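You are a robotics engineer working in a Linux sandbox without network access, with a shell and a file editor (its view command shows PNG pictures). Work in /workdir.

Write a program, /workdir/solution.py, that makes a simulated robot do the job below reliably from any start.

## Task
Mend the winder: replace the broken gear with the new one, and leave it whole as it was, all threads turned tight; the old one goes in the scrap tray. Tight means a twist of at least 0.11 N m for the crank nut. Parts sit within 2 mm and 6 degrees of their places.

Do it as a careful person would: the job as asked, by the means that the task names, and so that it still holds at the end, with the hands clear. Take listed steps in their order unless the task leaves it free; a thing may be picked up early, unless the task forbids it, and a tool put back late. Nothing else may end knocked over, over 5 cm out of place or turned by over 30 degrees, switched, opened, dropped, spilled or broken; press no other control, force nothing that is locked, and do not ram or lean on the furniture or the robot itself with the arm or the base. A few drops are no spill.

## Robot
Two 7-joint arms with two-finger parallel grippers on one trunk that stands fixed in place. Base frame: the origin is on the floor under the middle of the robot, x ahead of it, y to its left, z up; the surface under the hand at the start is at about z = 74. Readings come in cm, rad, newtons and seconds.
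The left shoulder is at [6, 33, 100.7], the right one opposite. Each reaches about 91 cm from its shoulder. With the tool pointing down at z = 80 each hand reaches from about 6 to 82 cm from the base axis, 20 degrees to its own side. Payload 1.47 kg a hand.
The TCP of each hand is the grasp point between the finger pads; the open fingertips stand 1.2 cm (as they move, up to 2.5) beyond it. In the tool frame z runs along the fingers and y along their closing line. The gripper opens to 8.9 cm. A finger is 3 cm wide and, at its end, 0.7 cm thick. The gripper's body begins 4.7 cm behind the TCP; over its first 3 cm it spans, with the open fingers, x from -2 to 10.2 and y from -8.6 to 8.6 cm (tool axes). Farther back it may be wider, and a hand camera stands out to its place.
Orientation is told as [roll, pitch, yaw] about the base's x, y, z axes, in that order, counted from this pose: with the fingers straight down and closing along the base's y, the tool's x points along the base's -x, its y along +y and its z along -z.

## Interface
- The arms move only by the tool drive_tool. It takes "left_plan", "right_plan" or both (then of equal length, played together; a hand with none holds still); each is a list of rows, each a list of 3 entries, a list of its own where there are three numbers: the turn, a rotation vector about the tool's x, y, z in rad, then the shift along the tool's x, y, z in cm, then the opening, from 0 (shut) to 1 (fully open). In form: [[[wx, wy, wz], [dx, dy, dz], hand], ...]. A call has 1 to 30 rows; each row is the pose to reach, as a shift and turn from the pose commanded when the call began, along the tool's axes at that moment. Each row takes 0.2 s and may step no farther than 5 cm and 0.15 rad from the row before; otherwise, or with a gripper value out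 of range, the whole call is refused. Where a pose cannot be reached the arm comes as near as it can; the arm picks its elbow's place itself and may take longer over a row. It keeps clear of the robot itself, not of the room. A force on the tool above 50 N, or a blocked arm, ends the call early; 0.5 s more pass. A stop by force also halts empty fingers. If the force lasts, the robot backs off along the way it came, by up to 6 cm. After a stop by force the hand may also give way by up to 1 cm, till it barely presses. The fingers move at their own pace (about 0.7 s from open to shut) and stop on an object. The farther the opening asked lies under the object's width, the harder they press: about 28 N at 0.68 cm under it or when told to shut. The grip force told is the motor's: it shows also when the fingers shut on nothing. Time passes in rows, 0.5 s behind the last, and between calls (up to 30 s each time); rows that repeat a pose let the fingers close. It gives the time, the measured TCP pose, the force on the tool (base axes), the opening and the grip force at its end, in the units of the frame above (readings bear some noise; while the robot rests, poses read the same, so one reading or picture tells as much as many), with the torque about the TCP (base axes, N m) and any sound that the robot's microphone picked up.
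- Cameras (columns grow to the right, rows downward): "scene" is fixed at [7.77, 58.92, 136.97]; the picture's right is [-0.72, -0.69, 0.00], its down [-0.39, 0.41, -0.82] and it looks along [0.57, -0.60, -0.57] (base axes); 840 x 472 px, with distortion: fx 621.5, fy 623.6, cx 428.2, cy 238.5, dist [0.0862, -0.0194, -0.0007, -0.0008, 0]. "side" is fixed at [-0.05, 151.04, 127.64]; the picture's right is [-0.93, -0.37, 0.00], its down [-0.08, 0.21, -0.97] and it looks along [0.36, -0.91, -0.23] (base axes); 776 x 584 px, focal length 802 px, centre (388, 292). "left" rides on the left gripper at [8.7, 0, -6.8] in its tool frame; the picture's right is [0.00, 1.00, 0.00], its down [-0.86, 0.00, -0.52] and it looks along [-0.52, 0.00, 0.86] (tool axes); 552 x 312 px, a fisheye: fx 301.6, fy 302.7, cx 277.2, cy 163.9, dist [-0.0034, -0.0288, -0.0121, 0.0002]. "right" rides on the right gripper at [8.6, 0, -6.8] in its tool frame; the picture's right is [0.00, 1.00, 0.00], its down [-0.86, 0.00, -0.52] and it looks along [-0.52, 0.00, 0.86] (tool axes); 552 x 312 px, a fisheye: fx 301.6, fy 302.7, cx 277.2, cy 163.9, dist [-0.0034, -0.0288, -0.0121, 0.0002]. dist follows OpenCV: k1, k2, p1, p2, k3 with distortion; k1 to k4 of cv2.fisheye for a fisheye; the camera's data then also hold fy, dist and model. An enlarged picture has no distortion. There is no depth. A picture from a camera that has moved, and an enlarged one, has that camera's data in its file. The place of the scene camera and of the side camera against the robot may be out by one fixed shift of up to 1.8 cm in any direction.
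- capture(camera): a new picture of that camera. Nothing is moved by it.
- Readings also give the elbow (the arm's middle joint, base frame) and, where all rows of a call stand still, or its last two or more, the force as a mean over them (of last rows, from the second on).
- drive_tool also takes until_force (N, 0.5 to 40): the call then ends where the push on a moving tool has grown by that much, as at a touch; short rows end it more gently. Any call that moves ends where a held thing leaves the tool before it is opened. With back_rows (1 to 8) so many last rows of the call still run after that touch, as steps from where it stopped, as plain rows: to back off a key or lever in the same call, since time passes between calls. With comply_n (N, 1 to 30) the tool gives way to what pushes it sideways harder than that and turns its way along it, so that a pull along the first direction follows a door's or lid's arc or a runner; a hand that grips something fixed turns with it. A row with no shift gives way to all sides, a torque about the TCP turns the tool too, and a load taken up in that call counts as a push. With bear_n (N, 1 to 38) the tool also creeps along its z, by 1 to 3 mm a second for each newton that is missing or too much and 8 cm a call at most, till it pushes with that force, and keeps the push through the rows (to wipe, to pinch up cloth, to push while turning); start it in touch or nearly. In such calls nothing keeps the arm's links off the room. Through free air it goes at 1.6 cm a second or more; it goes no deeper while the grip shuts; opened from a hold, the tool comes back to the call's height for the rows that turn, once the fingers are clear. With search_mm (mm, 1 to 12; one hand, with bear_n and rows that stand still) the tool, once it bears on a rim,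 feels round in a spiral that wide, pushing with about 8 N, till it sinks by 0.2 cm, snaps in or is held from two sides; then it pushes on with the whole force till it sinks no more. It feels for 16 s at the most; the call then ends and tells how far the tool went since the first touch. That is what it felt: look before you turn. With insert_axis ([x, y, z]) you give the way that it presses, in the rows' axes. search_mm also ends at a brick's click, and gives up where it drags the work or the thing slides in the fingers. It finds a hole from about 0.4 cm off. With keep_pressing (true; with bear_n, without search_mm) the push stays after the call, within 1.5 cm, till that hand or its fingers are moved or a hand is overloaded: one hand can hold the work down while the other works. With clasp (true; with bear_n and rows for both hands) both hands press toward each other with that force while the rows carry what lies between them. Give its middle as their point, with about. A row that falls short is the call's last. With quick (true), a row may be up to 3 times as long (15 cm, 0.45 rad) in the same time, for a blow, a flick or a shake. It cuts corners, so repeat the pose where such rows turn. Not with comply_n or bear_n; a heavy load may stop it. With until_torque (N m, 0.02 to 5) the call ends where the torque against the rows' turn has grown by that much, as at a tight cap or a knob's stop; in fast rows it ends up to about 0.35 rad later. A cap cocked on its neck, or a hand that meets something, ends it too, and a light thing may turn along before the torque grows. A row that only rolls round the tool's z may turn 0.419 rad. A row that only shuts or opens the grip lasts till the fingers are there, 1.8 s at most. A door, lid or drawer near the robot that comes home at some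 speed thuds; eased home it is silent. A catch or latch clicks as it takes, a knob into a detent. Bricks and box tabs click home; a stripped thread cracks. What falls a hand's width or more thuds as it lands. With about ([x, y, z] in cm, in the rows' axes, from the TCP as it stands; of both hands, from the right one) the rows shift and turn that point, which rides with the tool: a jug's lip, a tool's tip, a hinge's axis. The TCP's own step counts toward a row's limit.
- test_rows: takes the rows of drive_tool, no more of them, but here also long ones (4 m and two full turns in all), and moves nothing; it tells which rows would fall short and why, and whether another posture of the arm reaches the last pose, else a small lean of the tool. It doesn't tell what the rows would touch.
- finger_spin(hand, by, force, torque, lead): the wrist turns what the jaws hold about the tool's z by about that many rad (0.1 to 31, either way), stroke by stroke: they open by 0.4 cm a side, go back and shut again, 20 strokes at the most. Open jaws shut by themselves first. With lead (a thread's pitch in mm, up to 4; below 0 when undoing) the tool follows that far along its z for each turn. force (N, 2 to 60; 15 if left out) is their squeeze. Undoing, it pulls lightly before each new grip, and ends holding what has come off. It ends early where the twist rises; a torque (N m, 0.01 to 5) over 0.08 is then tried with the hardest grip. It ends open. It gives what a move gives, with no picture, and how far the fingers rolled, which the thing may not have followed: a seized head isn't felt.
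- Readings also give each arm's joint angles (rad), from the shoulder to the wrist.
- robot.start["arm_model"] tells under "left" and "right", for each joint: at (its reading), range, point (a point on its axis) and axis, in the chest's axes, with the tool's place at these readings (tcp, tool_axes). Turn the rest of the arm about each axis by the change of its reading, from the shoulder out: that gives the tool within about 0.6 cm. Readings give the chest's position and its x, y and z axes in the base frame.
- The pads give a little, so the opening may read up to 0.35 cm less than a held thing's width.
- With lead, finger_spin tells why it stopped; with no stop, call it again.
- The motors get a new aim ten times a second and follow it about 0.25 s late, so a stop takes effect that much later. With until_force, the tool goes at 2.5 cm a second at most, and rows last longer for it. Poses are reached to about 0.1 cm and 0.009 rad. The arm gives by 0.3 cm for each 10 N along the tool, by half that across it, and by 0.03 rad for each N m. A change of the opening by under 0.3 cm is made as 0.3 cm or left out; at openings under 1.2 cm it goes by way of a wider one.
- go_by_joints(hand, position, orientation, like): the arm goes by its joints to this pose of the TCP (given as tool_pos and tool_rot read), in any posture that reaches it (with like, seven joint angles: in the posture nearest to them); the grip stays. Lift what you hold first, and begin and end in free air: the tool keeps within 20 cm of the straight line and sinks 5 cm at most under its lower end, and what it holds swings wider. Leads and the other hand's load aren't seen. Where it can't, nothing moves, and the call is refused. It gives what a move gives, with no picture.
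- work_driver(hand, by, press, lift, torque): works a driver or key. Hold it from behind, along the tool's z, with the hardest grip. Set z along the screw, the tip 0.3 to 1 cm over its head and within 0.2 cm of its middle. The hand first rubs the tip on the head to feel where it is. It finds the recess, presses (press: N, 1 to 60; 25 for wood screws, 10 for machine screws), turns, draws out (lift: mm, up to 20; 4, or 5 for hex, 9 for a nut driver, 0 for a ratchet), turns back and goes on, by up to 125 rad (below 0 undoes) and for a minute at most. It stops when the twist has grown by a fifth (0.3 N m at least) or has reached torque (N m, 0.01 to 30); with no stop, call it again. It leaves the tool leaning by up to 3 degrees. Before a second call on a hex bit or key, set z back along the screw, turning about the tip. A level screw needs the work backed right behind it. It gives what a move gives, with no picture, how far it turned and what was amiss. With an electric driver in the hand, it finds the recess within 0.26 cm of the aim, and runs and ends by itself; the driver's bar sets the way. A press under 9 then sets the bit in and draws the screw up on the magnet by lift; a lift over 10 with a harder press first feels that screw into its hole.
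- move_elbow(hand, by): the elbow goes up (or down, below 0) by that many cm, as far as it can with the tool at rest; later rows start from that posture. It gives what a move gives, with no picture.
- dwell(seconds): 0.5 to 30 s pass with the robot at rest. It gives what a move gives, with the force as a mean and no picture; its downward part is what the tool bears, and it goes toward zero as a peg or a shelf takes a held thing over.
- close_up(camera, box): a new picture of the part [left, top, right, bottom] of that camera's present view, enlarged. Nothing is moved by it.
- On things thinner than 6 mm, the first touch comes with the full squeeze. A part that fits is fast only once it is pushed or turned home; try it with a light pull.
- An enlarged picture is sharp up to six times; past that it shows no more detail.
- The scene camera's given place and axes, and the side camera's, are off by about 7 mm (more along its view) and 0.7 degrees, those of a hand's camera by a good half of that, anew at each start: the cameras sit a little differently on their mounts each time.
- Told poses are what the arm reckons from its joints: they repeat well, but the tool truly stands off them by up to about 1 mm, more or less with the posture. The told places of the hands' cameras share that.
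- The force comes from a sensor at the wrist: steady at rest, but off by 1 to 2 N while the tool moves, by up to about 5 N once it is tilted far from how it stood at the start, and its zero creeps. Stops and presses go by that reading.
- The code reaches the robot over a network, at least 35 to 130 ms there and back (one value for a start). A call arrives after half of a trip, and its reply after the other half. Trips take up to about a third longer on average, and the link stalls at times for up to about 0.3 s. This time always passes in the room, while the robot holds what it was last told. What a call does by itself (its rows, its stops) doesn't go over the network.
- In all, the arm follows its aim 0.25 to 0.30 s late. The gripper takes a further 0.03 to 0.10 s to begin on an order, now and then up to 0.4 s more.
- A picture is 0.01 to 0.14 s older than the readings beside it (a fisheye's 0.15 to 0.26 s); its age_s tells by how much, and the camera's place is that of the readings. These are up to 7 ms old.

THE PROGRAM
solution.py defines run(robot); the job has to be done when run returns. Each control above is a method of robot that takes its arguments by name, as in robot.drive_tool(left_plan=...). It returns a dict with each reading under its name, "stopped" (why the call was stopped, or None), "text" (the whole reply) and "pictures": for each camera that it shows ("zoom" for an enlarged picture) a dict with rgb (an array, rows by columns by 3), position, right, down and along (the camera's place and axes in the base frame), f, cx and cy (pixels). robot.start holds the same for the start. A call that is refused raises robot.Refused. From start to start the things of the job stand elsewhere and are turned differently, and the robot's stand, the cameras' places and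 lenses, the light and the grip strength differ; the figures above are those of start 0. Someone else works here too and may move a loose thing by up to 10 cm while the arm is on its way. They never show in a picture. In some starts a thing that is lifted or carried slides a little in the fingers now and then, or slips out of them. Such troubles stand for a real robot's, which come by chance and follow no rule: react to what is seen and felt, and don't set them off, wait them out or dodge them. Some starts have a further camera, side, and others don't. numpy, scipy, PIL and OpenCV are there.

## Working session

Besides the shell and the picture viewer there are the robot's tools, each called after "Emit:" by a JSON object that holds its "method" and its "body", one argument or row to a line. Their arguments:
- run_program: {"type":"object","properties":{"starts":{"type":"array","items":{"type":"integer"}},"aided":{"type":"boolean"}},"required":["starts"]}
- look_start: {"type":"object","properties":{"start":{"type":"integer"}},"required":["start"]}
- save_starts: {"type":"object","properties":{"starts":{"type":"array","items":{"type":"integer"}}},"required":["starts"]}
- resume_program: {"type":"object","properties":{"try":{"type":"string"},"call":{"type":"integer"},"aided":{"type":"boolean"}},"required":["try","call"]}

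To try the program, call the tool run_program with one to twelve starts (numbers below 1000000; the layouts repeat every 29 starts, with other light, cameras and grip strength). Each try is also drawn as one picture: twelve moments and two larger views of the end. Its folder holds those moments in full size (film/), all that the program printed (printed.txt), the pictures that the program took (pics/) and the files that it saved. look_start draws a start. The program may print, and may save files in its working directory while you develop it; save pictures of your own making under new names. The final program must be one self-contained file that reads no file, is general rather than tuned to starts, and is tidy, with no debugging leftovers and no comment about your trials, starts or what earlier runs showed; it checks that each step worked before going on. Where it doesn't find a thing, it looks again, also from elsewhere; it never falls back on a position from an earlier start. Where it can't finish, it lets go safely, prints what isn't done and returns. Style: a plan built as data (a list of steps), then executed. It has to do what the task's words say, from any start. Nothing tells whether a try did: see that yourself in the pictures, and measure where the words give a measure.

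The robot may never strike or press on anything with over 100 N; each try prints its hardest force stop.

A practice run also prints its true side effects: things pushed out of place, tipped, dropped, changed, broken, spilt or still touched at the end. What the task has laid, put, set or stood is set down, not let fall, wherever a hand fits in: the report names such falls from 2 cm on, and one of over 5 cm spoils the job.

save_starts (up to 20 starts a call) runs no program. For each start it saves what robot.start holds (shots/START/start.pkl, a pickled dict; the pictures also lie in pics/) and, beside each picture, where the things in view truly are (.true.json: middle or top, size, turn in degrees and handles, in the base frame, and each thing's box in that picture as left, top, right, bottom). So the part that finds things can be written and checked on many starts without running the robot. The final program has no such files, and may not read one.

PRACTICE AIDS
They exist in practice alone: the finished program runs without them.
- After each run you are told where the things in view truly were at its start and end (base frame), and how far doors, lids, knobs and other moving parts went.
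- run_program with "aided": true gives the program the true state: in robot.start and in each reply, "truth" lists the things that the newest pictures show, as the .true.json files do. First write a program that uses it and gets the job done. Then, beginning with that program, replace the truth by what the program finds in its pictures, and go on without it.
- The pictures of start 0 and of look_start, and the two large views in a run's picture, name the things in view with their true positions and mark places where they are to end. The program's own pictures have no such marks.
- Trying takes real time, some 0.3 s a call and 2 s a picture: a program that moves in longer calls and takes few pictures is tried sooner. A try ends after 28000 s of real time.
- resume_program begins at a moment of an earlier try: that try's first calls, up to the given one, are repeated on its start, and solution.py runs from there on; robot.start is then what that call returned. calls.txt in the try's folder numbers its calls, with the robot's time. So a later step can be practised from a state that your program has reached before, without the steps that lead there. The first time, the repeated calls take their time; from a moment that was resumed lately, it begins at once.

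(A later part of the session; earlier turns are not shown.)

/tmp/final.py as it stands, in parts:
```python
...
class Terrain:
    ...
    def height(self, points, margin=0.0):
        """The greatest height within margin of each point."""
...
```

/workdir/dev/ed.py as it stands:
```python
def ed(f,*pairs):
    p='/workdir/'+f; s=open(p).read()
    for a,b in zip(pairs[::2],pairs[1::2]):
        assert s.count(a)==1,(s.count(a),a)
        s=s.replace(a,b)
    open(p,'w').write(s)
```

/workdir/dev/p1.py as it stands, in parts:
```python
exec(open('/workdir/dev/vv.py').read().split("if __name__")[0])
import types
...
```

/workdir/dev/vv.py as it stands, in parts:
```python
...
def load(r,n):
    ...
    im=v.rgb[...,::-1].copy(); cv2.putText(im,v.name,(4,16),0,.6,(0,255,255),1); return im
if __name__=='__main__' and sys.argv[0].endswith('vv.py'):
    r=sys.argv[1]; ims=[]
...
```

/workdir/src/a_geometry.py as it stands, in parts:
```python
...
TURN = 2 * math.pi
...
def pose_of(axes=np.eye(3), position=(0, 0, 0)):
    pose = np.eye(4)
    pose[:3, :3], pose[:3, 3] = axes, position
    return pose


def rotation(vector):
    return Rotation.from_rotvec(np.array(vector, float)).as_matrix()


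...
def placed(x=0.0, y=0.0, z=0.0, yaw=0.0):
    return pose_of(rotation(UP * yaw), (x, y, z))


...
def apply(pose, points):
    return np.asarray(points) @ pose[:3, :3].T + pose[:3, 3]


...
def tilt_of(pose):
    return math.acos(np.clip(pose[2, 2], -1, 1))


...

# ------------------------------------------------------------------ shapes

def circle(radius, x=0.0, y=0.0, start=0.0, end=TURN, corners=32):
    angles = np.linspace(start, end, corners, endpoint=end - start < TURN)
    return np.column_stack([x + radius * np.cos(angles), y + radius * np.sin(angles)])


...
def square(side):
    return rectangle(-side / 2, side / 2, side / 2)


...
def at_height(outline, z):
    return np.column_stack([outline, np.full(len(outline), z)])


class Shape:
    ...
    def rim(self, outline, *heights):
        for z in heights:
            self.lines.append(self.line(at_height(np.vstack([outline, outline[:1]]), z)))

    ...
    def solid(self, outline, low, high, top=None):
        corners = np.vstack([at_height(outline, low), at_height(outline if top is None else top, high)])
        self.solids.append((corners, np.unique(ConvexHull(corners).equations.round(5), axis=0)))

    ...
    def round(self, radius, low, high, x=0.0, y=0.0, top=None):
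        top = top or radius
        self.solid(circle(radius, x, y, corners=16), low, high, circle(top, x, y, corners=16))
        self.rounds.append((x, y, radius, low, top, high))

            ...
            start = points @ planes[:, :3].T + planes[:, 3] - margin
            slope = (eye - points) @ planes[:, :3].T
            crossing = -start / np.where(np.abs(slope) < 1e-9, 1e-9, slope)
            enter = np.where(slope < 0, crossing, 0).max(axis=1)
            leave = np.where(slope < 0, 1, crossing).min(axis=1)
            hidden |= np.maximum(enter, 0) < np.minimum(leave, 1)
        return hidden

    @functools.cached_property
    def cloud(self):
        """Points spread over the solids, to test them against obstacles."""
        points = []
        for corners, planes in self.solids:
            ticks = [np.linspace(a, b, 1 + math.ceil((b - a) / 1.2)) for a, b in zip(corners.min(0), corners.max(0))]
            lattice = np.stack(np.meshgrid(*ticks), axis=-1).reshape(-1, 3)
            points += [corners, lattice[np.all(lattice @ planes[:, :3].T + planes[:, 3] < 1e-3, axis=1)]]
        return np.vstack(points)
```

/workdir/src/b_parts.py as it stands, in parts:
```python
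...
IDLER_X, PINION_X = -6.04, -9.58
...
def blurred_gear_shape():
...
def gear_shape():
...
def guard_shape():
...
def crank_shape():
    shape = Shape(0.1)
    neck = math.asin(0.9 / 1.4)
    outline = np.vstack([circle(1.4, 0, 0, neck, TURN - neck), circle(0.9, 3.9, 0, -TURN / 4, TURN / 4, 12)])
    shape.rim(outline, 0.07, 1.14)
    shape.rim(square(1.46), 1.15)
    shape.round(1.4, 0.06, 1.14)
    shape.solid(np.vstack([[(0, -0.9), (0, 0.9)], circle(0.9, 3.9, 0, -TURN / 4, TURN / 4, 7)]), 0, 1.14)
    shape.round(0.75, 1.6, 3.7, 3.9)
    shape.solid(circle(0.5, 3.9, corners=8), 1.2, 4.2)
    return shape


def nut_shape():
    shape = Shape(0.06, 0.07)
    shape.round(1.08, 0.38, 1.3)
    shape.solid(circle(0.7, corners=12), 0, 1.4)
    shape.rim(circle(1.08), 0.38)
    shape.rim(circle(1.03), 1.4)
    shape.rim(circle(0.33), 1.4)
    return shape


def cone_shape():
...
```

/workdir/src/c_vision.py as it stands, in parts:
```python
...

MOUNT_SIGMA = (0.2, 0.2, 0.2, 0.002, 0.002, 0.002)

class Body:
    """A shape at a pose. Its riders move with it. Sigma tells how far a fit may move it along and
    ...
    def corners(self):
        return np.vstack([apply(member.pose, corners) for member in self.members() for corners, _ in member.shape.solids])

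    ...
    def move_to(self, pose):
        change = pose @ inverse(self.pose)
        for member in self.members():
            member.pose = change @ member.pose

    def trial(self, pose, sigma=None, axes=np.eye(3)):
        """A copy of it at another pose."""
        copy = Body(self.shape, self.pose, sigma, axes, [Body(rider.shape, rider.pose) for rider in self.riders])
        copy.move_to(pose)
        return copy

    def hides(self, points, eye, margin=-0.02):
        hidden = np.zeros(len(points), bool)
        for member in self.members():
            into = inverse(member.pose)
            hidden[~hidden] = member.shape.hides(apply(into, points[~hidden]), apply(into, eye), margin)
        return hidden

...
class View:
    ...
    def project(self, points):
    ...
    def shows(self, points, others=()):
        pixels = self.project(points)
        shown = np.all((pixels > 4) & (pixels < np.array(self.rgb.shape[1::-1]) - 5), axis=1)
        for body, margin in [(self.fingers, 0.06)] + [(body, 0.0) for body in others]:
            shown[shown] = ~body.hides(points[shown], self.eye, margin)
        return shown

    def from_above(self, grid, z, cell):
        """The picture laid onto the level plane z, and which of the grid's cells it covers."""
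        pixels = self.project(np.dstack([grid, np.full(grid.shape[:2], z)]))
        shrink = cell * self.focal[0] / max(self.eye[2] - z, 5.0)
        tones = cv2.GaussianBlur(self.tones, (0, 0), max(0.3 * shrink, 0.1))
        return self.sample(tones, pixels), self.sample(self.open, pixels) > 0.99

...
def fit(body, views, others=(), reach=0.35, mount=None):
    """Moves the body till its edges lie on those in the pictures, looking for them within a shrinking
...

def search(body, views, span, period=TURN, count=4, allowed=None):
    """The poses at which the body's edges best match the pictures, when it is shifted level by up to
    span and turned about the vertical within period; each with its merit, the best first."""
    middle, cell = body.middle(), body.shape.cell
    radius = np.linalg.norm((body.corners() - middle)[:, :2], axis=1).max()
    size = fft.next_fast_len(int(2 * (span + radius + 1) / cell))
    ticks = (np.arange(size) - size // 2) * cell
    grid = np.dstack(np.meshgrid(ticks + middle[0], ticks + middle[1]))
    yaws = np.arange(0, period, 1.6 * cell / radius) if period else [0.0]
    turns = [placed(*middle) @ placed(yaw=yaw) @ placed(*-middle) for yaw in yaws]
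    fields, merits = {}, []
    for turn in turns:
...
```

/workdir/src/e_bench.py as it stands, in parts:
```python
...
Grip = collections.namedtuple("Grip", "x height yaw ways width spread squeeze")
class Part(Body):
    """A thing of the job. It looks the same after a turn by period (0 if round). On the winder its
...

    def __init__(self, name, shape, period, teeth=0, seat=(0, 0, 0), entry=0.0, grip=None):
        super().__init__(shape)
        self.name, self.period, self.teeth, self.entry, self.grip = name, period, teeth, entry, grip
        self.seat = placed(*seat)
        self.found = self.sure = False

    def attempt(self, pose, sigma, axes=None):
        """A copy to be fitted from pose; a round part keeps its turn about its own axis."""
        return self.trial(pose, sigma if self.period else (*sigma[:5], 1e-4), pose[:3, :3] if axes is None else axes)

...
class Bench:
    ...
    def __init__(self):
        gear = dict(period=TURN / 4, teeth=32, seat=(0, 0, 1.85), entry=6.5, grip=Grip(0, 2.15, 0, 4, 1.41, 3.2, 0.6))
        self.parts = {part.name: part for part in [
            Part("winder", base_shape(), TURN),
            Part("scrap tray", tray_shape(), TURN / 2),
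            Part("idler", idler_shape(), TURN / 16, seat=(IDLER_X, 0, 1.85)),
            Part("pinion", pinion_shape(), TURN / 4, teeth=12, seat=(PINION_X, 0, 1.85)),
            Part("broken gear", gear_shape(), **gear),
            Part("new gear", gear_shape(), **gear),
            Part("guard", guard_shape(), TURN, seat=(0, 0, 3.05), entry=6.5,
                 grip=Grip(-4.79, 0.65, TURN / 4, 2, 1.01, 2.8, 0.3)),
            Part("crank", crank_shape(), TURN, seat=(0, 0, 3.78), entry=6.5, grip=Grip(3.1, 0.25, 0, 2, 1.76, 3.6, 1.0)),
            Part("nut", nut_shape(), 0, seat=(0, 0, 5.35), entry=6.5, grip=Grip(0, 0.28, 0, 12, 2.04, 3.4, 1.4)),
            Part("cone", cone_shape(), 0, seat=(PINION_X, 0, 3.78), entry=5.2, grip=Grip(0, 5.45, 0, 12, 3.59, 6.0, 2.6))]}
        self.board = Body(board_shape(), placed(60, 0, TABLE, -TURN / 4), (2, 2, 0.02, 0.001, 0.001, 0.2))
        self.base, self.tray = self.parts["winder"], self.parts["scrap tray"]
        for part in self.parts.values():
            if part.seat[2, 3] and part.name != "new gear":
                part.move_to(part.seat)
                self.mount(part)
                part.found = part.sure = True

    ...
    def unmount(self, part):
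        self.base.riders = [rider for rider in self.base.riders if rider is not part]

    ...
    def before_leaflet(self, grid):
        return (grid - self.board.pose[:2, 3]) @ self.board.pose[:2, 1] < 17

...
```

```bash
cd /workdir; python - <<'E'
exec(open('dev/ed.py').read())
ed('src/a_geometry.py',
'''    @functools.cached_property
    def cloud(self):''','''    @functools.cached_property
    def cores(self):
        """Points well inside the solids."""
        return np.vstack([0.7 * corners + 0.3 * corners.mean(axis=0) for corners, _ in self.solids])

    @functools.cached_property
    def cloud(self):''',
'''# ------------------------------------------------------------------ shapes
''','''def attitudes(limit, step, round_part):
    """The ways to tilt a thing by up to limit, about a step apart."""
    for tilt in np.linspace(0, limit, 1 + round(limit / step)):
        count = 1 if round_part else max(1, round(TURN * math.sin(tilt) / step))
        for angle in np.arange(count) * TURN / count:
            yield pose_of(rotation([tilt * math.cos(angle), tilt * math.sin(angle), 0]))


# ------------------------------------------------------------------ shapes
''')
ed('src/b_parts.py',
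'''    shape.rim(circle(1.03), 1.4)
    shape.rim(circle(0.33), 1.4)
''','''    shape.rim(circle(1.03), 1.4)
    shape.rim(circle(0.33), 0, 1.4)
    shape.rim(circle(0.7), 0)
''',
'''    shape.solid(circle(0.7, corners=12), 0, 1.4)
''','''    shape.solid(circle(0.7, corners=12), 0, 1.4)
    shape.solid(circle(1.03, corners=16), 1.3, 1.4)
''',
'''    shape.rim(square(1.46), 1.15)
''','''    shape.rim(square(1.46), 0, 1.15)
''')
ed('src/c_vision.py',
'''MOUNT_SIGMA =''','''HUES = {
    "red": lambda r, g, b: r > 1.9 * g,
    "yellow": lambda r, g, b: (g > 1.7 * b) & (r < 1.7 * g),
    "pale": lambda r, g, b: (g > 80) & (g > 0.88 * b) & (g < 1.55 * b) & (r < 1.3 * g),
    "any": lambda r, g, b: r > 0,
}
MOUNT_SIGMA =''',
'''    def hides(self, points, eye, margin=-0.02):''','''    def holds(self, points, margin=0.0):
        """Which points lie inside it."""
        return self.hides(points, points, margin)

    def hides(self, points, eye, margin=-0.02):''',
'''            hidden[~hidden] = member.shape.hides(apply(into, points[~hidden]), apply(into, eye), margin)
''','''            hidden |= member.shape.hides(apply(into, points), apply(into, eye), margin)
''',
'''    def from_above(self''','''    def share(self, hue, points):
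        """The share of the points (along the last axis but one) at which the picture has that hue."""
        colours = cv2.remap(cv2.blur(self.rgb, (3, 3)), self.project(points).reshape(-1, points.shape[-2], 2).astype(np.float32),
                            None, cv2.INTER_LINEAR)
        return HUES[hue](*np.moveaxis(colours + 8.0, -1, 0)).mean(axis=-1).reshape(points.shape[:-2])

    def from_above(self''',
'''def search(body, views, span, period=TURN, count=4, allowed=None):''','''def search(body, views, span, period=TURN, count=4, allowed=None, coarseness=1):''',
'middle, cell = body.middle(), body.shape.cell','middle, cell = body.middle(), body.shape.cell * coarseness')
ed('src/e_bench.py',
'''    def __init__(self, name, shape, period, teeth=0, seat=(0, 0, 0), entry=0.0, grip=None):
        super().__init__(shape)
        self.name, self.period, self.teeth, self.entry, self.grip = name, period, teeth, entry, grip
''','''    def __init__(self, name, shape, period, hue="any", teeth=0, seat=(0, 0, 0), entry=0.0, grip=None, tumble=(0, 1)):
        super().__init__(shape)
        self.name, self.period, self.hue, self.teeth, self.entry, self.grip = name, period, hue, teeth, entry, grip
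        self.attitudes = list(attitudes(*tumble, period < TURN))
''',
'''entry=6.5, grip=Grip(0, 2.15, 0, 4, 1.41, 3.2, 0.6))''','''entry=6.5, tumble=(0.9, 0.22),
                    grip=Grip(0, 2.15, 0, 4, 1.41, 3.2, 0.6))''',
'gear_shape(), **gear),\n            Part("new','gear_shape(), hue="yellow", **gear),\n            Part("new',
'"new gear", gear_shape(), **gear','"new gear", gear_shape(), hue="pale", **gear',
'guard_shape(), TURN, seat=(0, 0, 3.05), entry=6.5,','guard_shape(), TURN, "pale", seat=(0, 0, 3.05), entry=6.5, tumble=(0.66, 0.22),',
'crank_shape(), TURN, seat=(0, 0, 3.78), entry=6.5, grip','crank_shape(), TURN, "red", seat=(0, 0, 3.78), entry=6.5, tumble=(math.pi, 0.52),\n                 grip',
'nut_shape(), 0, seat=(0, 0, 5.35), entry=6.5, grip','nut_shape(), 0, "yellow", seat=(0, 0, 5.35), entry=6.5, tumble=(math.pi, 0.39),\n                 grip',
'cone_shape(), 0, seat=(PINION_X, 0, 3.78), entry=5.2, grip','cone_shape(), 0, "pale", seat=(PINION_X, 0, 3.78), entry=5.2, tumble=(1.85, 0.26),\n                 grip')
E
cat > dev/hunt.py <<'E'
TUMBLED = (1.0, 1.0, 1.0, 0.3, 0.3, 0.3)
def plausible(self, part, copy, view):
    cores, others = apply(copy.pose, part.shape.cores), self.bench.others(part)
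    inside = np.any([other.holds(cores) for other in others], axis=0)
    shown = view.shows(cores, others)
    return inside.mean() < 0.25 and shown.sum() > 5 and view.share(part.hue, cores[shown]) > 0.3 and cores[:, 2].min() > self.bench.board.pose[2, 3] - 1.5

def sightings(self, part, view, centre, span):
    bench, found = self.bench, []
    shape = blurred_gear_shape() if part.teeth else part.shape
    others = bench.others(part)
    ticks = np.arange(-span, span + 0.1, 0.5)
    terrain = bench.terrain(part)
    for lift in (0, 2, 4):
        for attitude in part.attitudes:
            guess = Body(shape, attitude)
            guess.move_to(placed(*(centre - guess.middle())[:2], bench.board.pose[2, 3] + 0.8 + lift - guess.corners()[:, 2].min()) @ attitude)
            middle = guess.middle(); size = np.ptp(guess.corners(), axis=0).max()
            grid = np.dstack([*np.meshgrid(middle[0] + ticks, middle[1] + ticks), np.full((len(ticks),) * 2, middle[2])])
            likely = (view.share(part.hue, grid[:, :, None] + at_height(circle(0.2 * size, corners=12), 0)) > 0.3) & bench.before_leaflet(grid[..., :2])
            if lift: likely &= terrain.height(grid, size / 2) > bench.board.pose[2, 3] + lift - 0.5
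            if not likely.any(): continue
            low, high = grid[likely].min(axis=0), grid[likely].max(axis=0)
            guess.move_to(placed(*((low + high) / 2 - middle)) @ guess.pose)
            allowed = lambda cells: cv2.remap(likely.astype(np.float32), ((cells - grid[0, 0, :2]) / 0.5).astype(np.float32), None, cv2.INTER_LINEAR) > 0
            found += search(guess, [view], (high - low).max() / 2 + 0.5, TURN * (part.period == TURN or tilt_of(attitude) % math.pi > 0), 2, allowed, 1 if part.teeth else COARSE)
    copies = []
    for merit, pose in sorted(found, key=lambda f: -f[0])[:60]:
        if len(copies) == 14 or merit < 0.2: break
        if not plausible(self, part, part.trial(pose), view): continue
        axes = pose[:3, :3]
        if part.teeth:
            pose = fit(Body(shape, pose, (*TUMBLED[:5], 1e-4), axes), [view], others, 0.6).pose
            copy = max((fit(part.attempt(pose @ placed(yaw=k * TURN / 96), TUMBLED), [view], others) for k in range(3)), key=lambda c: c.score)
        else:
            copy = fit(part.attempt(pose, TUMBLED), [view], others, 0.6)
        copy.merit = merit
        copies.append(copy)
    return sorted((c for c in copies if plausible(self, part, c, view)), key=lambda c: -c.score)
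COARSE = 1.8
E
cat > dev/h1.py <<'E'
exec(open('/workdir/dev/vv.py').read().split("if __name__")[0]); exec(open('/workdir/dev/hunt.py').read())
class L(Lookout):
    def __init__(s,b): s.bench=b
MID={'new gear':(0,0,1.64),'broken gear':(0,0,1.64)}
def one(r):
    name,st,n1,n2,c,t,tilt,_=r; out=f's{st} z{t[2]:.0f} t{tilt}:'
    for n in (n1,n2):
        v=load(f'25.{st}',n); b=v.bench; p=b.parts[name]; b.unmount(p); t0=time.process_time()
        if np.abs(t-c)[:2].max()>10: return out+' far'
        S=sightings(L(b),p,v,c,10); cc=Body(p.shape).corners(); mid=MID.get(name,(cc.min(0)+cc.max(0))/2)
        E=[np.linalg.norm(apply(s.pose,mid)-t) for s in S]; ok=[e<1.2 and abs(math.degrees(tilt_of(s.pose))-tilt)<12 for e,s in zip(E,S)]
        i=ok.index(True) if any(ok) else -1
        out+=f' [{"OK" if i==0 else "--" if i<0 else i} '+(f'{S[max(i,0)].score:.2f} m{S[max(i,0)].merit:.2f} e{E[max(i,0)]:.1f} t{math.degrees(tilt_of(S[max(i,0)].pose)):.0f}' if S else '')+f' f{max([s.score for s,o in zip(S,ok) if not o]+[0]):.2f} {time.process_time()-t0:.0f}s]'
    return out
if __name__=='__main__':
    import multiprocessing as mp; cv2.setNumThreads(1)
    R=[r for r in pickle.load(open('/workdir/dev/samples.pkl','rb')) if r[0].replace(' ','') in sys.argv[1:]]
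    with mp.Pool(2) as P:
        for r,o in zip(R,P.imap(one,R)): print(r[0][:6],o,flush=True)
E
OMP_NUM_THREADS=1 timeout 570 python dev/h1.py nut newgear brokengear
```

```text
broken s9 z76 t0: [OK 0.43 m0.83 e0.5 t2 f0.29 4s] [OK 0.57 m0.82 e0.3 t0 f0.27 4s]
broken s10 z81 t9: [10 0.07 m0.48 e0.7 t5 f0.17 3s] [OK 0.17 m0.40 e0.5 t11 f0.15 2s]
broken s11 z79 t36: [-- 0.15 m0.47 e0.8 t13 f0.15 1s] [--  f0.00 1s]
broken s12 z78 t17: [-- 0.18 m0.42 e7.4 t51 f0.18 1s] [-- 0.09 m0.40 e1.8 t49 f0.09 2s]
broken s13 z77 t0: [OK 0.53 m0.79 e0.2 t0 f0.22 4s] [OK 0.51 m0.77 e0.2 t0 f0.26 3s]
broken s14 z80 t13: [1 0.11 m0.56 e0.6 t20 f0.14 3s] [-- 0.11 m0.47 e0.6 t52 f0.11 1s]
broken s15 z78 t0: [OK 0.62 m0.73 e0.1 t0 f0.22 3s] [OK 0.59 m0.76 e0.1 t0 f0.29 4s]
broken s16 z78 t14: [OK 0.56 m0.72 e0.1 t13 f0.22 4s] [OK 0.23 m0.70 e0.7 t15 f0.22 4s]
broken s17 z81 t45: [OK 0.47 m0.67 e0.2 t45 f0.23 4s] [OK 0.49 m0.46 e0.1 t45 f0.32 4s]
broken s18 z80 t3: [OK 0.61 m0.72 e0.1 t3 f0.23 4s] [OK 0.64 m0.76 e0.1 t3 f0.26 4s]
new ge s9 z76 t0: [OK 0.69 m0.84 e0.2 t1 f0.27 4s] [OK 0.65 m0.87 e0.3 t0 f0.28 4s]
new ge s10 z76 t6: [OK 0.60 m0.68 e0.0 t6 f0.23 4s] [OK 0.64 m0.76 e0.0 t6 f0.23 4s]
new ge s11 z78 t16: [OK 0.25 m0.82 e1.1 t22 f0.22 4s] [1 0.56 m0.56 e0.3 t16 f0.59 4s]
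new ge s12 z76 t0: [OK 0.61 m0.78 e0.3 t0 f0.43 4s] [OK 0.70 m0.88 e0.3 t1 f0.31 4s]
new ge s13 z76 t0: [OK 0.66 m0.78 e0.3 t0 f0.33 4s] [OK 0.65 m0.85 e0.3 t0 f0.31 4s]
new ge s14 z76 t0: [OK 0.55 m0.90 e0.6 t0 f0.24 4s] [OK 0.60 m0.84 e0.6 t0 f0.29 4s]
new ge s15 z77 t12: [OK 0.39 m0.87 e0.3 t18 f0.31 4s] [OK 0.61 m0.73 e0.1 t12 f0.30 4s]
new ge s16 z77 t8: [1 0.74 m0.80 e0.1 t7 f0.83 4s] [OK 0.68 m0.81 e0.1 t8 f0.19 4s]
new ge s17 z77 t14: [OK 0.71 m0.89 e0.1 t14 f0.21 4s] [OK 0.70 m0.84 e0.1 t14 f0.20 4s]
new ge s18 z76 t0: [OK 0.62 m0.76 e0.2 t1 f0.29 4s] [OK 0.66 m0.79 e0.2 t1 f0.22 4s]
nut s9 z79 t0: [OK 0.75 m0.69 e0.3 t1 f0.70 2s] [-- 0.49 m0.60 e0.7 t49 f0.49 2s]
nut s10 z76 t0: [OK 0.78 m0.89 e0.1 t4 f0.70 3s] [OK 0.81 m0.86 e0.1 t3 f0.65 2s]
nut s11 z76 t180: [6 0.73 m0.86 e0.4 t177 f0.87 2s] [1 0.72 m0.77 e0.2 t178 f0.73 2s]
nut s12 z76 t180: [3 0.69 m0.83 e0.3 t179 f0.74 2s] [6 0.68 m0.86 e0.4 t179 f0.74 2s]
nut s13 z79 t180: [-- 0.70 m0.68 e0.6 t1 f0.70 2s] [-- 0.62 m0.57 e1.3 t39 f0.62 2s]
nut s14 z82 t0: [OK 0.69 m0.81 e0.1 t5 f0.48 2s] [OK 0.79 m0.83 e0.1 t4 f0.52 2s]
nut s15 z79 t0: [OK 0.73 m0.73 e0.1 t7 f0.71 2s] [OK 0.75 m0.79 e0.1 t5 f0.67 2s]
nut s16 z76 t90: [OK 0.67 m0.61 e0.4 t90 f0.51 2s] [OK 0.70 m0.61 e0.4 t93 f0.67 2s]
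nut s17 z82 t0: [-- 0.71 m0.83 e10.0 t15 f0.71 2s] [OK 0.78 m0.71 e0.1 t0 f0.57 2s]
nut s18 z76 t0: [OK 0.81 m0.88 e0.2 t3 f0.69 2s] [OK 0.76 m0.89 e0.2 t4 f0.65 2s]
```

```bash
cd /workdir; ls; wc -l src/*.py; cat dev/build.sh; cat src/a_geometry.py src/b_parts.py
```

```text
bak
dev
pics
runs
shots
solution.py
src
start0
  197 src/a_geometry.py
  167 src/b_parts.py
  235 src/c_vision.py
  240 src/d_hand.py
  143 src/e_bench.py
  509 src/f_job.py
 1491 total
#!/bin/bash
cd /workdir
cat src/[a-z]_*.py > /tmp/final.py
if [ "$1" = final ]; then cp /tmp/final.py solution.py; else cat /tmp/final.py dev/debug.py $1 > solution.py; fi
python -c "import ast;ast.parse(open('solution.py').read())"; wc -l /tmp/final.py
import collections
import contextlib
import functools
import itertools
import math

import cv2
import numpy as np
from numpy.linalg import inv as inverse
from scipy import fft
from scipy.spatial import ConvexHull
from scipy.spatial.transform import Rotation

TURN = 2 * math.pi
UP = np.array([0.0, 0.0, 1.0])


# ------------------------------------------------------------------ poses (4 x 4, cm)

def pose_of(axes=np.eye(3), position=(0, 0, 0)):
    pose = np.eye(4)
    pose[:3, :3], pose[:3, 3] = axes, position
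    return pose


def rotation(vector):
    return Rotation.from_rotvec(np.array(vector, float)).as_matrix()


def rotation_vector(axes):
    return Rotation.from_matrix(axes).as_rotvec()


def placed(x=0.0, y=0.0, z=0.0, yaw=0.0):
    return pose_of(rotation(UP * yaw), (x, y, z))


def raised(pose, height):
    return placed(z=height) @ pose


def apply(pose, points):
    return np.asarray(points) @ pose[:3, :3].T + pose[:3, 3]


def wrapped(angle, period=TURN):
    return (angle + period / 2) % period - period / 2


def yaw_of(pose):
    return math.atan2(pose[1, 0] - pose[0, 1], pose[0, 0] + pose[1, 1])


def tilt_of(pose):
    return math.acos(np.clip(pose[2, 2], -1, 1))


def levelled(pose):
    return placed(*pose[:3, 3], yaw_of(pose))


def twist(pose, origin):
    """The shift and the turn that lead from origin to pose."""
    return np.concatenate([(pose - origin)[:3, 3], rotation_vector(pose[:3, :3] @ origin[:3, :3].T)])


def distance(a, b):
    return float(np.linalg.norm(a[:3, 3] - b[:3, 3]))


def unit(vectors):
    return vectors / (np.linalg.norm(vectors, axis=-1, keepdims=True) + 1e-12)


def attitudes(limit, step, round_part):
    """The ways to tilt a thing by up to limit, about a step apart."""
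    for tilt in np.linspace(0, limit, 1 + round(limit / step)):
        count = 1 if round_part else max(1, round(TURN * math.sin(tilt) / step))
        for angle in np.arange(count) * TURN / count:
            yield pose_of(rotation([tilt * math.cos(angle), tilt * math.sin(angle), 0]))


# ------------------------------------------------------------------ shapes

def circle(radius, x=0.0, y=0.0, start=0.0, end=TURN, corners=32):
    angles = np.linspace(start, end, corners, endpoint=end - start < TURN)
    return np.column_stack([x + radius * np.cos(angles), y + radius * np.sin(angles)])


def rectangle(x0, x1, half_width, radius=0.0):
    x0, x1, y = x0 + radius, x1 - radius, half_width - radius
    centres = [(x1, y), (x0, y), (x0, -y), (x1, -y)]
    if not radius:
        return np.array(centres)
    return np.vstack([circle(radius, *centre, i * TURN / 4, (i + 1) * TURN / 4, 6)
                      for i, centre in enumerate(centres)])


def square(side):
    return rectangle(-side / 2, side / 2, side / 2)


def toothed(count, flank, phase=0.0):
    """The outline of a wheel; flank lists (radius, half thickness) from a tooth's root to its tip."""
    tooth = np.array([(r, -w) for r, w in flank] + list(flank[::-1]))
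    return np.vstack([tooth @ rotation(UP * (phase + i * TURN / count))[:2, :2].T
                      for i in range(count)])


def at_height(outline, z):
    return np.column_stack([outline, np.full(len(outline), z)])


class Shape:
    """A thing's edges, which pictures show, and its convex solids, which hide and obstruct."""

    def __init__(self, spacing, cell=0.1):
        self.spacing, self.cell = spacing, cell
        self.lines = []
        self.skylines = []
        self.rounds = []
        self.solids = []

    def line(self, corners):
        legs = np.diff(corners, axis=0)
        marks = np.concatenate([[0], np.cumsum(np.linalg.norm(legs, axis=1))])
        count = max(3, round(marks[-1] / self.spacing))
        along = (np.arange(count) + 0.5) * marks[-1] / count
        leg = np.searchsorted(marks, along) - 1
        tangents = unit(legs[leg])
        return corners[leg] + tangents * (along - marks[leg])[:, None], tangents

    def rim(self, outline, *heights):
        for z in heights:
            self.lines.append(self.line(at_height(np.vstack([outline, outline[:1]]), z)))

    def skyline(self, outline, z):
        """An upper edge that shows only on the far side, against what lies behind it."""
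        self.skylines.append(self.line(at_height(np.vstack([outline, outline[:1]]), z)))

    def solid(self, outline, low, high, top=None):
        corners = np.vstack([at_height(outline, low), at_height(outline if top is None else top, high)])
        self.solids.append((corners, np.unique(ConvexHull(corners).equations.round(5), axis=0)))

    def block(self, outline, low, high):
        self.solid(outline, low, high)
        self.rim(outline, low, high)
        if len(outline) == 4:
            self.lines += [self.line(np.array([[*xy, low], [*xy, high]])) for xy in outline]

    def round(self, radius, low, high, x=0.0, y=0.0, top=None):
        top = top or radius
        self.solid(circle(radius, x, y, corners=16), low, high, circle(top, x, y, corners=16))
        self.rounds.append((x, y, radius, low, top, high))

    def edges(self, eye):
        """Points on the edges and on the round parts' outlines as seen from eye, with their tangents."""
        lines = list(self.lines)
        for points, tangents in self.skylines:
            far = np.sum(np.cross(tangents, UP) * (eye - points), axis=1) < 0
            lines.append((points[far], tangents[far]))
        for x, y, radius, low, top, high in self.rounds:
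            towards = math.atan2(eye[1] - y, eye[0] - x)
            ratio = (radius + (top - radius) * (eye[2] - low) / (high - low)) / math.hypot(eye[0] - x, eye[1] - y, 1e-6)
            if abs(ratio) < 0.9:
                for angle in (towards - math.acos(ratio), towards + math.acos(ratio)):
                    c, s = math.cos(angle), math.sin(angle)
                    lines.append(self.line(np.array([[x + radius * c, y + radius * s, low],
                                                     [x + top * c, y + top * s, high]])))
        return np.vstack([p for p, _ in lines]), np.vstack([t for _, t in lines])

    def hides(self, points, eye, margin):
        """Which points lie behind or inside a solid grown by margin (all in the shape's own frame)."""
        hidden = np.zeros(len(points), bool)
        for _, planes in self.solids:
            start = points @ planes[:, :3].T + planes[:, 3] - margin
            slope = (eye - points) @ planes[:, :3].T
            crossing = -start / np.where(np.abs(slope) < 1e-9, 1e-9, slope)
            enter = np.where(slope < 0, crossing, 0).max(axis=1)
            leave = np.where(slope < 0, 1, crossing).min(axis=1)
            hidden |= np.maximum(enter, 0) < np.minimum(leave, 1)
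        return hidden

    def cores(self):
        """Points well inside the solids."""
        return np.vstack([0.7 * corners + 0.3 * corners.mean(axis=0) for corners, _ in self.solids])

    def cloud(self):
        """Points spread over the solids, to test them against obstacles."""
        points = []
        for corners, planes in self.solids:
            ticks = [np.linspace(a, b, 1 + math.ceil((b - a) / 1.2)) for a, b in zip(corners.min(0), corners.max(0))]
            lattice = np.stack(np.meshgrid(*ticks), axis=-1).reshape(-1, 3)
            points += [corners, lattice[np.all(lattice @ planes[:, :3].T + planes[:, 3] < 1e-3, axis=1)]]
        return np.vstack(points)


# ------------------------------------------------------------------ the parts, each with its foot at z = 0

PINS = [(3.8, 3.8), (3.8, -3.8), (-11.38, 3.3), (-11.38, -3.3)]
IDLER_X, PINION_X = -6.04, -9.58


def base_shape():
    shape = Shape(0.2, 0.4)
    shape.solid(rectangle(-13.75, 5.4, 5.4, 1.2), 0, 1.65)
    shape.rim(rectangle(-13.75, 5.4, 5.4, 1.2), 1.65)
    for x, y in PINS:
        shape.solid(circle(0.5, x, y, corners=8), 1.8, 3.05)
        shape.solid(circle(0.3, x, y, corners=8), 3.05, 3.75)
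        shape.rim(circle(0.5, x, y), 3.05)
        shape.rim(circle(0.2, x, y), 3.75)
    shape.rim(circle(0.9), 1.86)
    shape.solid(circle(0.39, corners=12), 1.9, 5.3)
    shape.rim(circle(0.4), 5.3)
    shape.round(0.3, 5.3, 6.4)
    shape.rim(circle(0.2), 6.5)
    shape.rim(circle(0.38, IDLER_X), 2.9)
    shape.rim(circle(0.37, PINION_X), 5.15)
    shape.solid(rectangle(-15.0, -14.5, 0.2), 3.0, 9.0)
    shape.solid(rectangle(-15.0, -14.5, 0.8), 9.0, 10.6)
    return shape


def blurred_gear_shape():
    shape = Shape(0.3, 0.4)
    shape.round(4.05, 0, 1.0)
    shape.rim(circle(4.05), 0)
    shape.skyline(circle(4.0), 1.0)
    shape.round(1.0, 1.0, 3.2)
    return shape


def gear_shape():
    shape = Shape(0.13, 0.065)
    shape.rim(toothed(32, [(3.68, 0.21), (4.0, 0.15), (4.24, 0.06)]), 1.0)
    shape.solid(circle(3.7), 0, 1.0)
    shape.round(1.09, 1.0, 1.88)
    shape.rim(circle(1.09), 1.88)
    shape.block(square(1.4), 1.9, 3.26)
    shape.rim(circle(0.43), 3.28)
    return shape


def idler_shape():
    shape = Shape(0.13)
    shape.rim(toothed(16, [(1.68, 0.21), (2.0, 0.15), (2.24, 0.06)], TURN / 32), 1.0)
    shape.solid(circle(1.7), 0, 1.0)
    return shape


def pinion_shape():
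    shape = Shape(0.1)
    shape.rim(toothed(12, [(1.18, 0.21), (1.5, 0.15), (1.74, 0.06)]), 1.0)
    shape.solid(circle(1.2), 0, 1.0)
    shape.round(1.09, 1.0, 1.88)
    shape.rim(circle(1.09), 1.88)
    shape.block(square(1.4), 1.9, 3.26)
    shape.rim(circle(0.43), 3.28)
    return shape


def guard_shape():
    shape = Shape(0.2, 0.25)
    outline = rectangle(-12.38, 4.8, 4.8, 1.0)
    shape.solid(outline, 0, 0.3)
    shape.rim(outline, 0)
    shape.skyline(outline, 0.3)
    shape.solid(rectangle(-5.29, -4.29, 2.0), 0.3, 1.8)
    shape.rim(rectangle(-5.29, -4.29, 2.0), 1.75)
    for x, y in PINS:
        shape.rim(circle(0.4, x, y), 0.3)
    for x in (0, PINION_X):
        shape.rim(circle(1.2, x), 0.3)
    return shape


def crank_shape():
    shape = Shape(0.1)
    neck = math.asin(0.9 / 1.4)
    outline = np.vstack([circle(1.4, 0, 0, neck, TURN - neck), circle(0.9, 3.9, 0, -TURN / 4, TURN / 4, 12)])
    shape.rim(outline, 0.07, 1.14)
    shape.rim(square(1.46), 0, 1.15)
    shape.round(1.4, 0.06, 1.14)
    shape.solid(np.vstack([[(0, -0.9), (0, 0.9)], circle(0.9, 3.9, 0, -TURN / 4, TURN / 4, 7)]), 0, 1.14)
    shape.round(0.75, 1.6, 3.7, 3.9)
    shape.solid(circle(0.5, 3.9, corners=8), 1.2, 4.2)
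    return shape


def nut_shape():
    shape = Shape(0.06, 0.07)
    shape.round(1.08, 0.38, 1.3)
    shape.solid(circle(0.7, corners=12), 0, 1.4)
    shape.solid(circle(1.03, corners=16), 1.3, 1.4)
    shape.rim(circle(1.08), 0.38)
    shape.rim(circle(1.03), 1.4)
    shape.rim(circle(0.33), 0, 1.4)
    shape.rim(circle(0.7), 0)
    return shape


def cone_shape():
    shape = Shape(0.18, 0.14)
    shape.round(2.1, 0, 1.7)
    shape.rim(circle(2.1), 0)
    shape.solid(circle(3.6, corners=24), 1.7, 1.9)
    shape.rim(circle(3.61, corners=48), 1.68)
    shape.skyline(circle(3.61, corners=48), 1.9)
    shape.round(2.1, 1.9, 9.1, top=1.5)
    shape.rim(circle(2.1), 1.9)
    shape.rim(circle(1.5), 9.1)
    shape.solid(circle(1.5, corners=16), 9.1, 9.5, circle(1.2, corners=16))
    shape.rim(circle(1.2), 9.5)
    return shape


def tray_shape():
    shape = Shape(0.3, 0.25)
    shape.skyline(rectangle(-5.8, 5.8, 5.6, 1.0), 1.9)
    shape.rim(rectangle(-5.5, 5.5, 5.3, 0.8), 1.95)
    shape.rim(rectangle(-5.75, 5.75, 5.55, 1.0), 0.1)
    shape.solid(rectangle(-5.75, 5.75, 5.55, 1.0), 0, 0.4)
    for side in (-1, 1):
        shape.solid(rectangle(-0.1, 0.1, 5.3) + (side * 5.65, 0), 0, 1.9)
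        shape.solid(rectangle(-5.5, 5.5, 0.1) + (0, side * 5.45), 0, 1.9)
    return shape


def board_shape():
    shape = Shape(0.8, 0.7)
    shape.solid(rectangle(-33, 33, 12), 0, 0.8)
    shape.rim(rectangle(-33, 33, 12), 0)
    shape.skyline(rectangle(-33, 33, 12), 0.8)
    return shape


def tip_length(opening):
    """How far the fingertips stand beyond the TCP."""
    return float(np.interp(opening, [0, 1.2, 2.2, 4, 6, 7.5, 8.9], [2.41, 2.5, 2.52, 2.41, 2.13, 1.75, 1.24]))


@functools.lru_cache
def finger_shape(opening):
    """Both fingers, in the tool's frame."""
    shape, tip = Shape(1.0), tip_length(opening)
    for side in (-1, 1):
        for half_width, inner, outer, back, front in [(1.5, 0, 0.72, -5.0, 0), (1.2, 0.6, 1.3, -6.0, -1.4),
                                                      (1.4, 0.6, 2.2, -8.0, -3.9)]:
            outline = rectangle(-half_width, half_width, (outer - inner) / 2) + (0, side * (opening + inner + outer) / 2)
            shape.solid(outline, tip + back, tip + front)
    return shape


def palm_shape():
    """The gripper's body, the wrist and the camera, in the tool's frame."""
    shape = Shape(1.0)
    shape.solid(rectangle(-2.2, 2.2, 8.6), -7.7, -4.7)
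    shape.solid(rectangle(-4.5, 4.5, 8.6), -12.0, -7.7)
    shape.solid(rectangle(-5.0, 5.0, 5.0), -28.0, -12.0)
    shape.solid(rectangle(6.0, 11.5, 2.5), -11.0, -4.7)
    return shape
```

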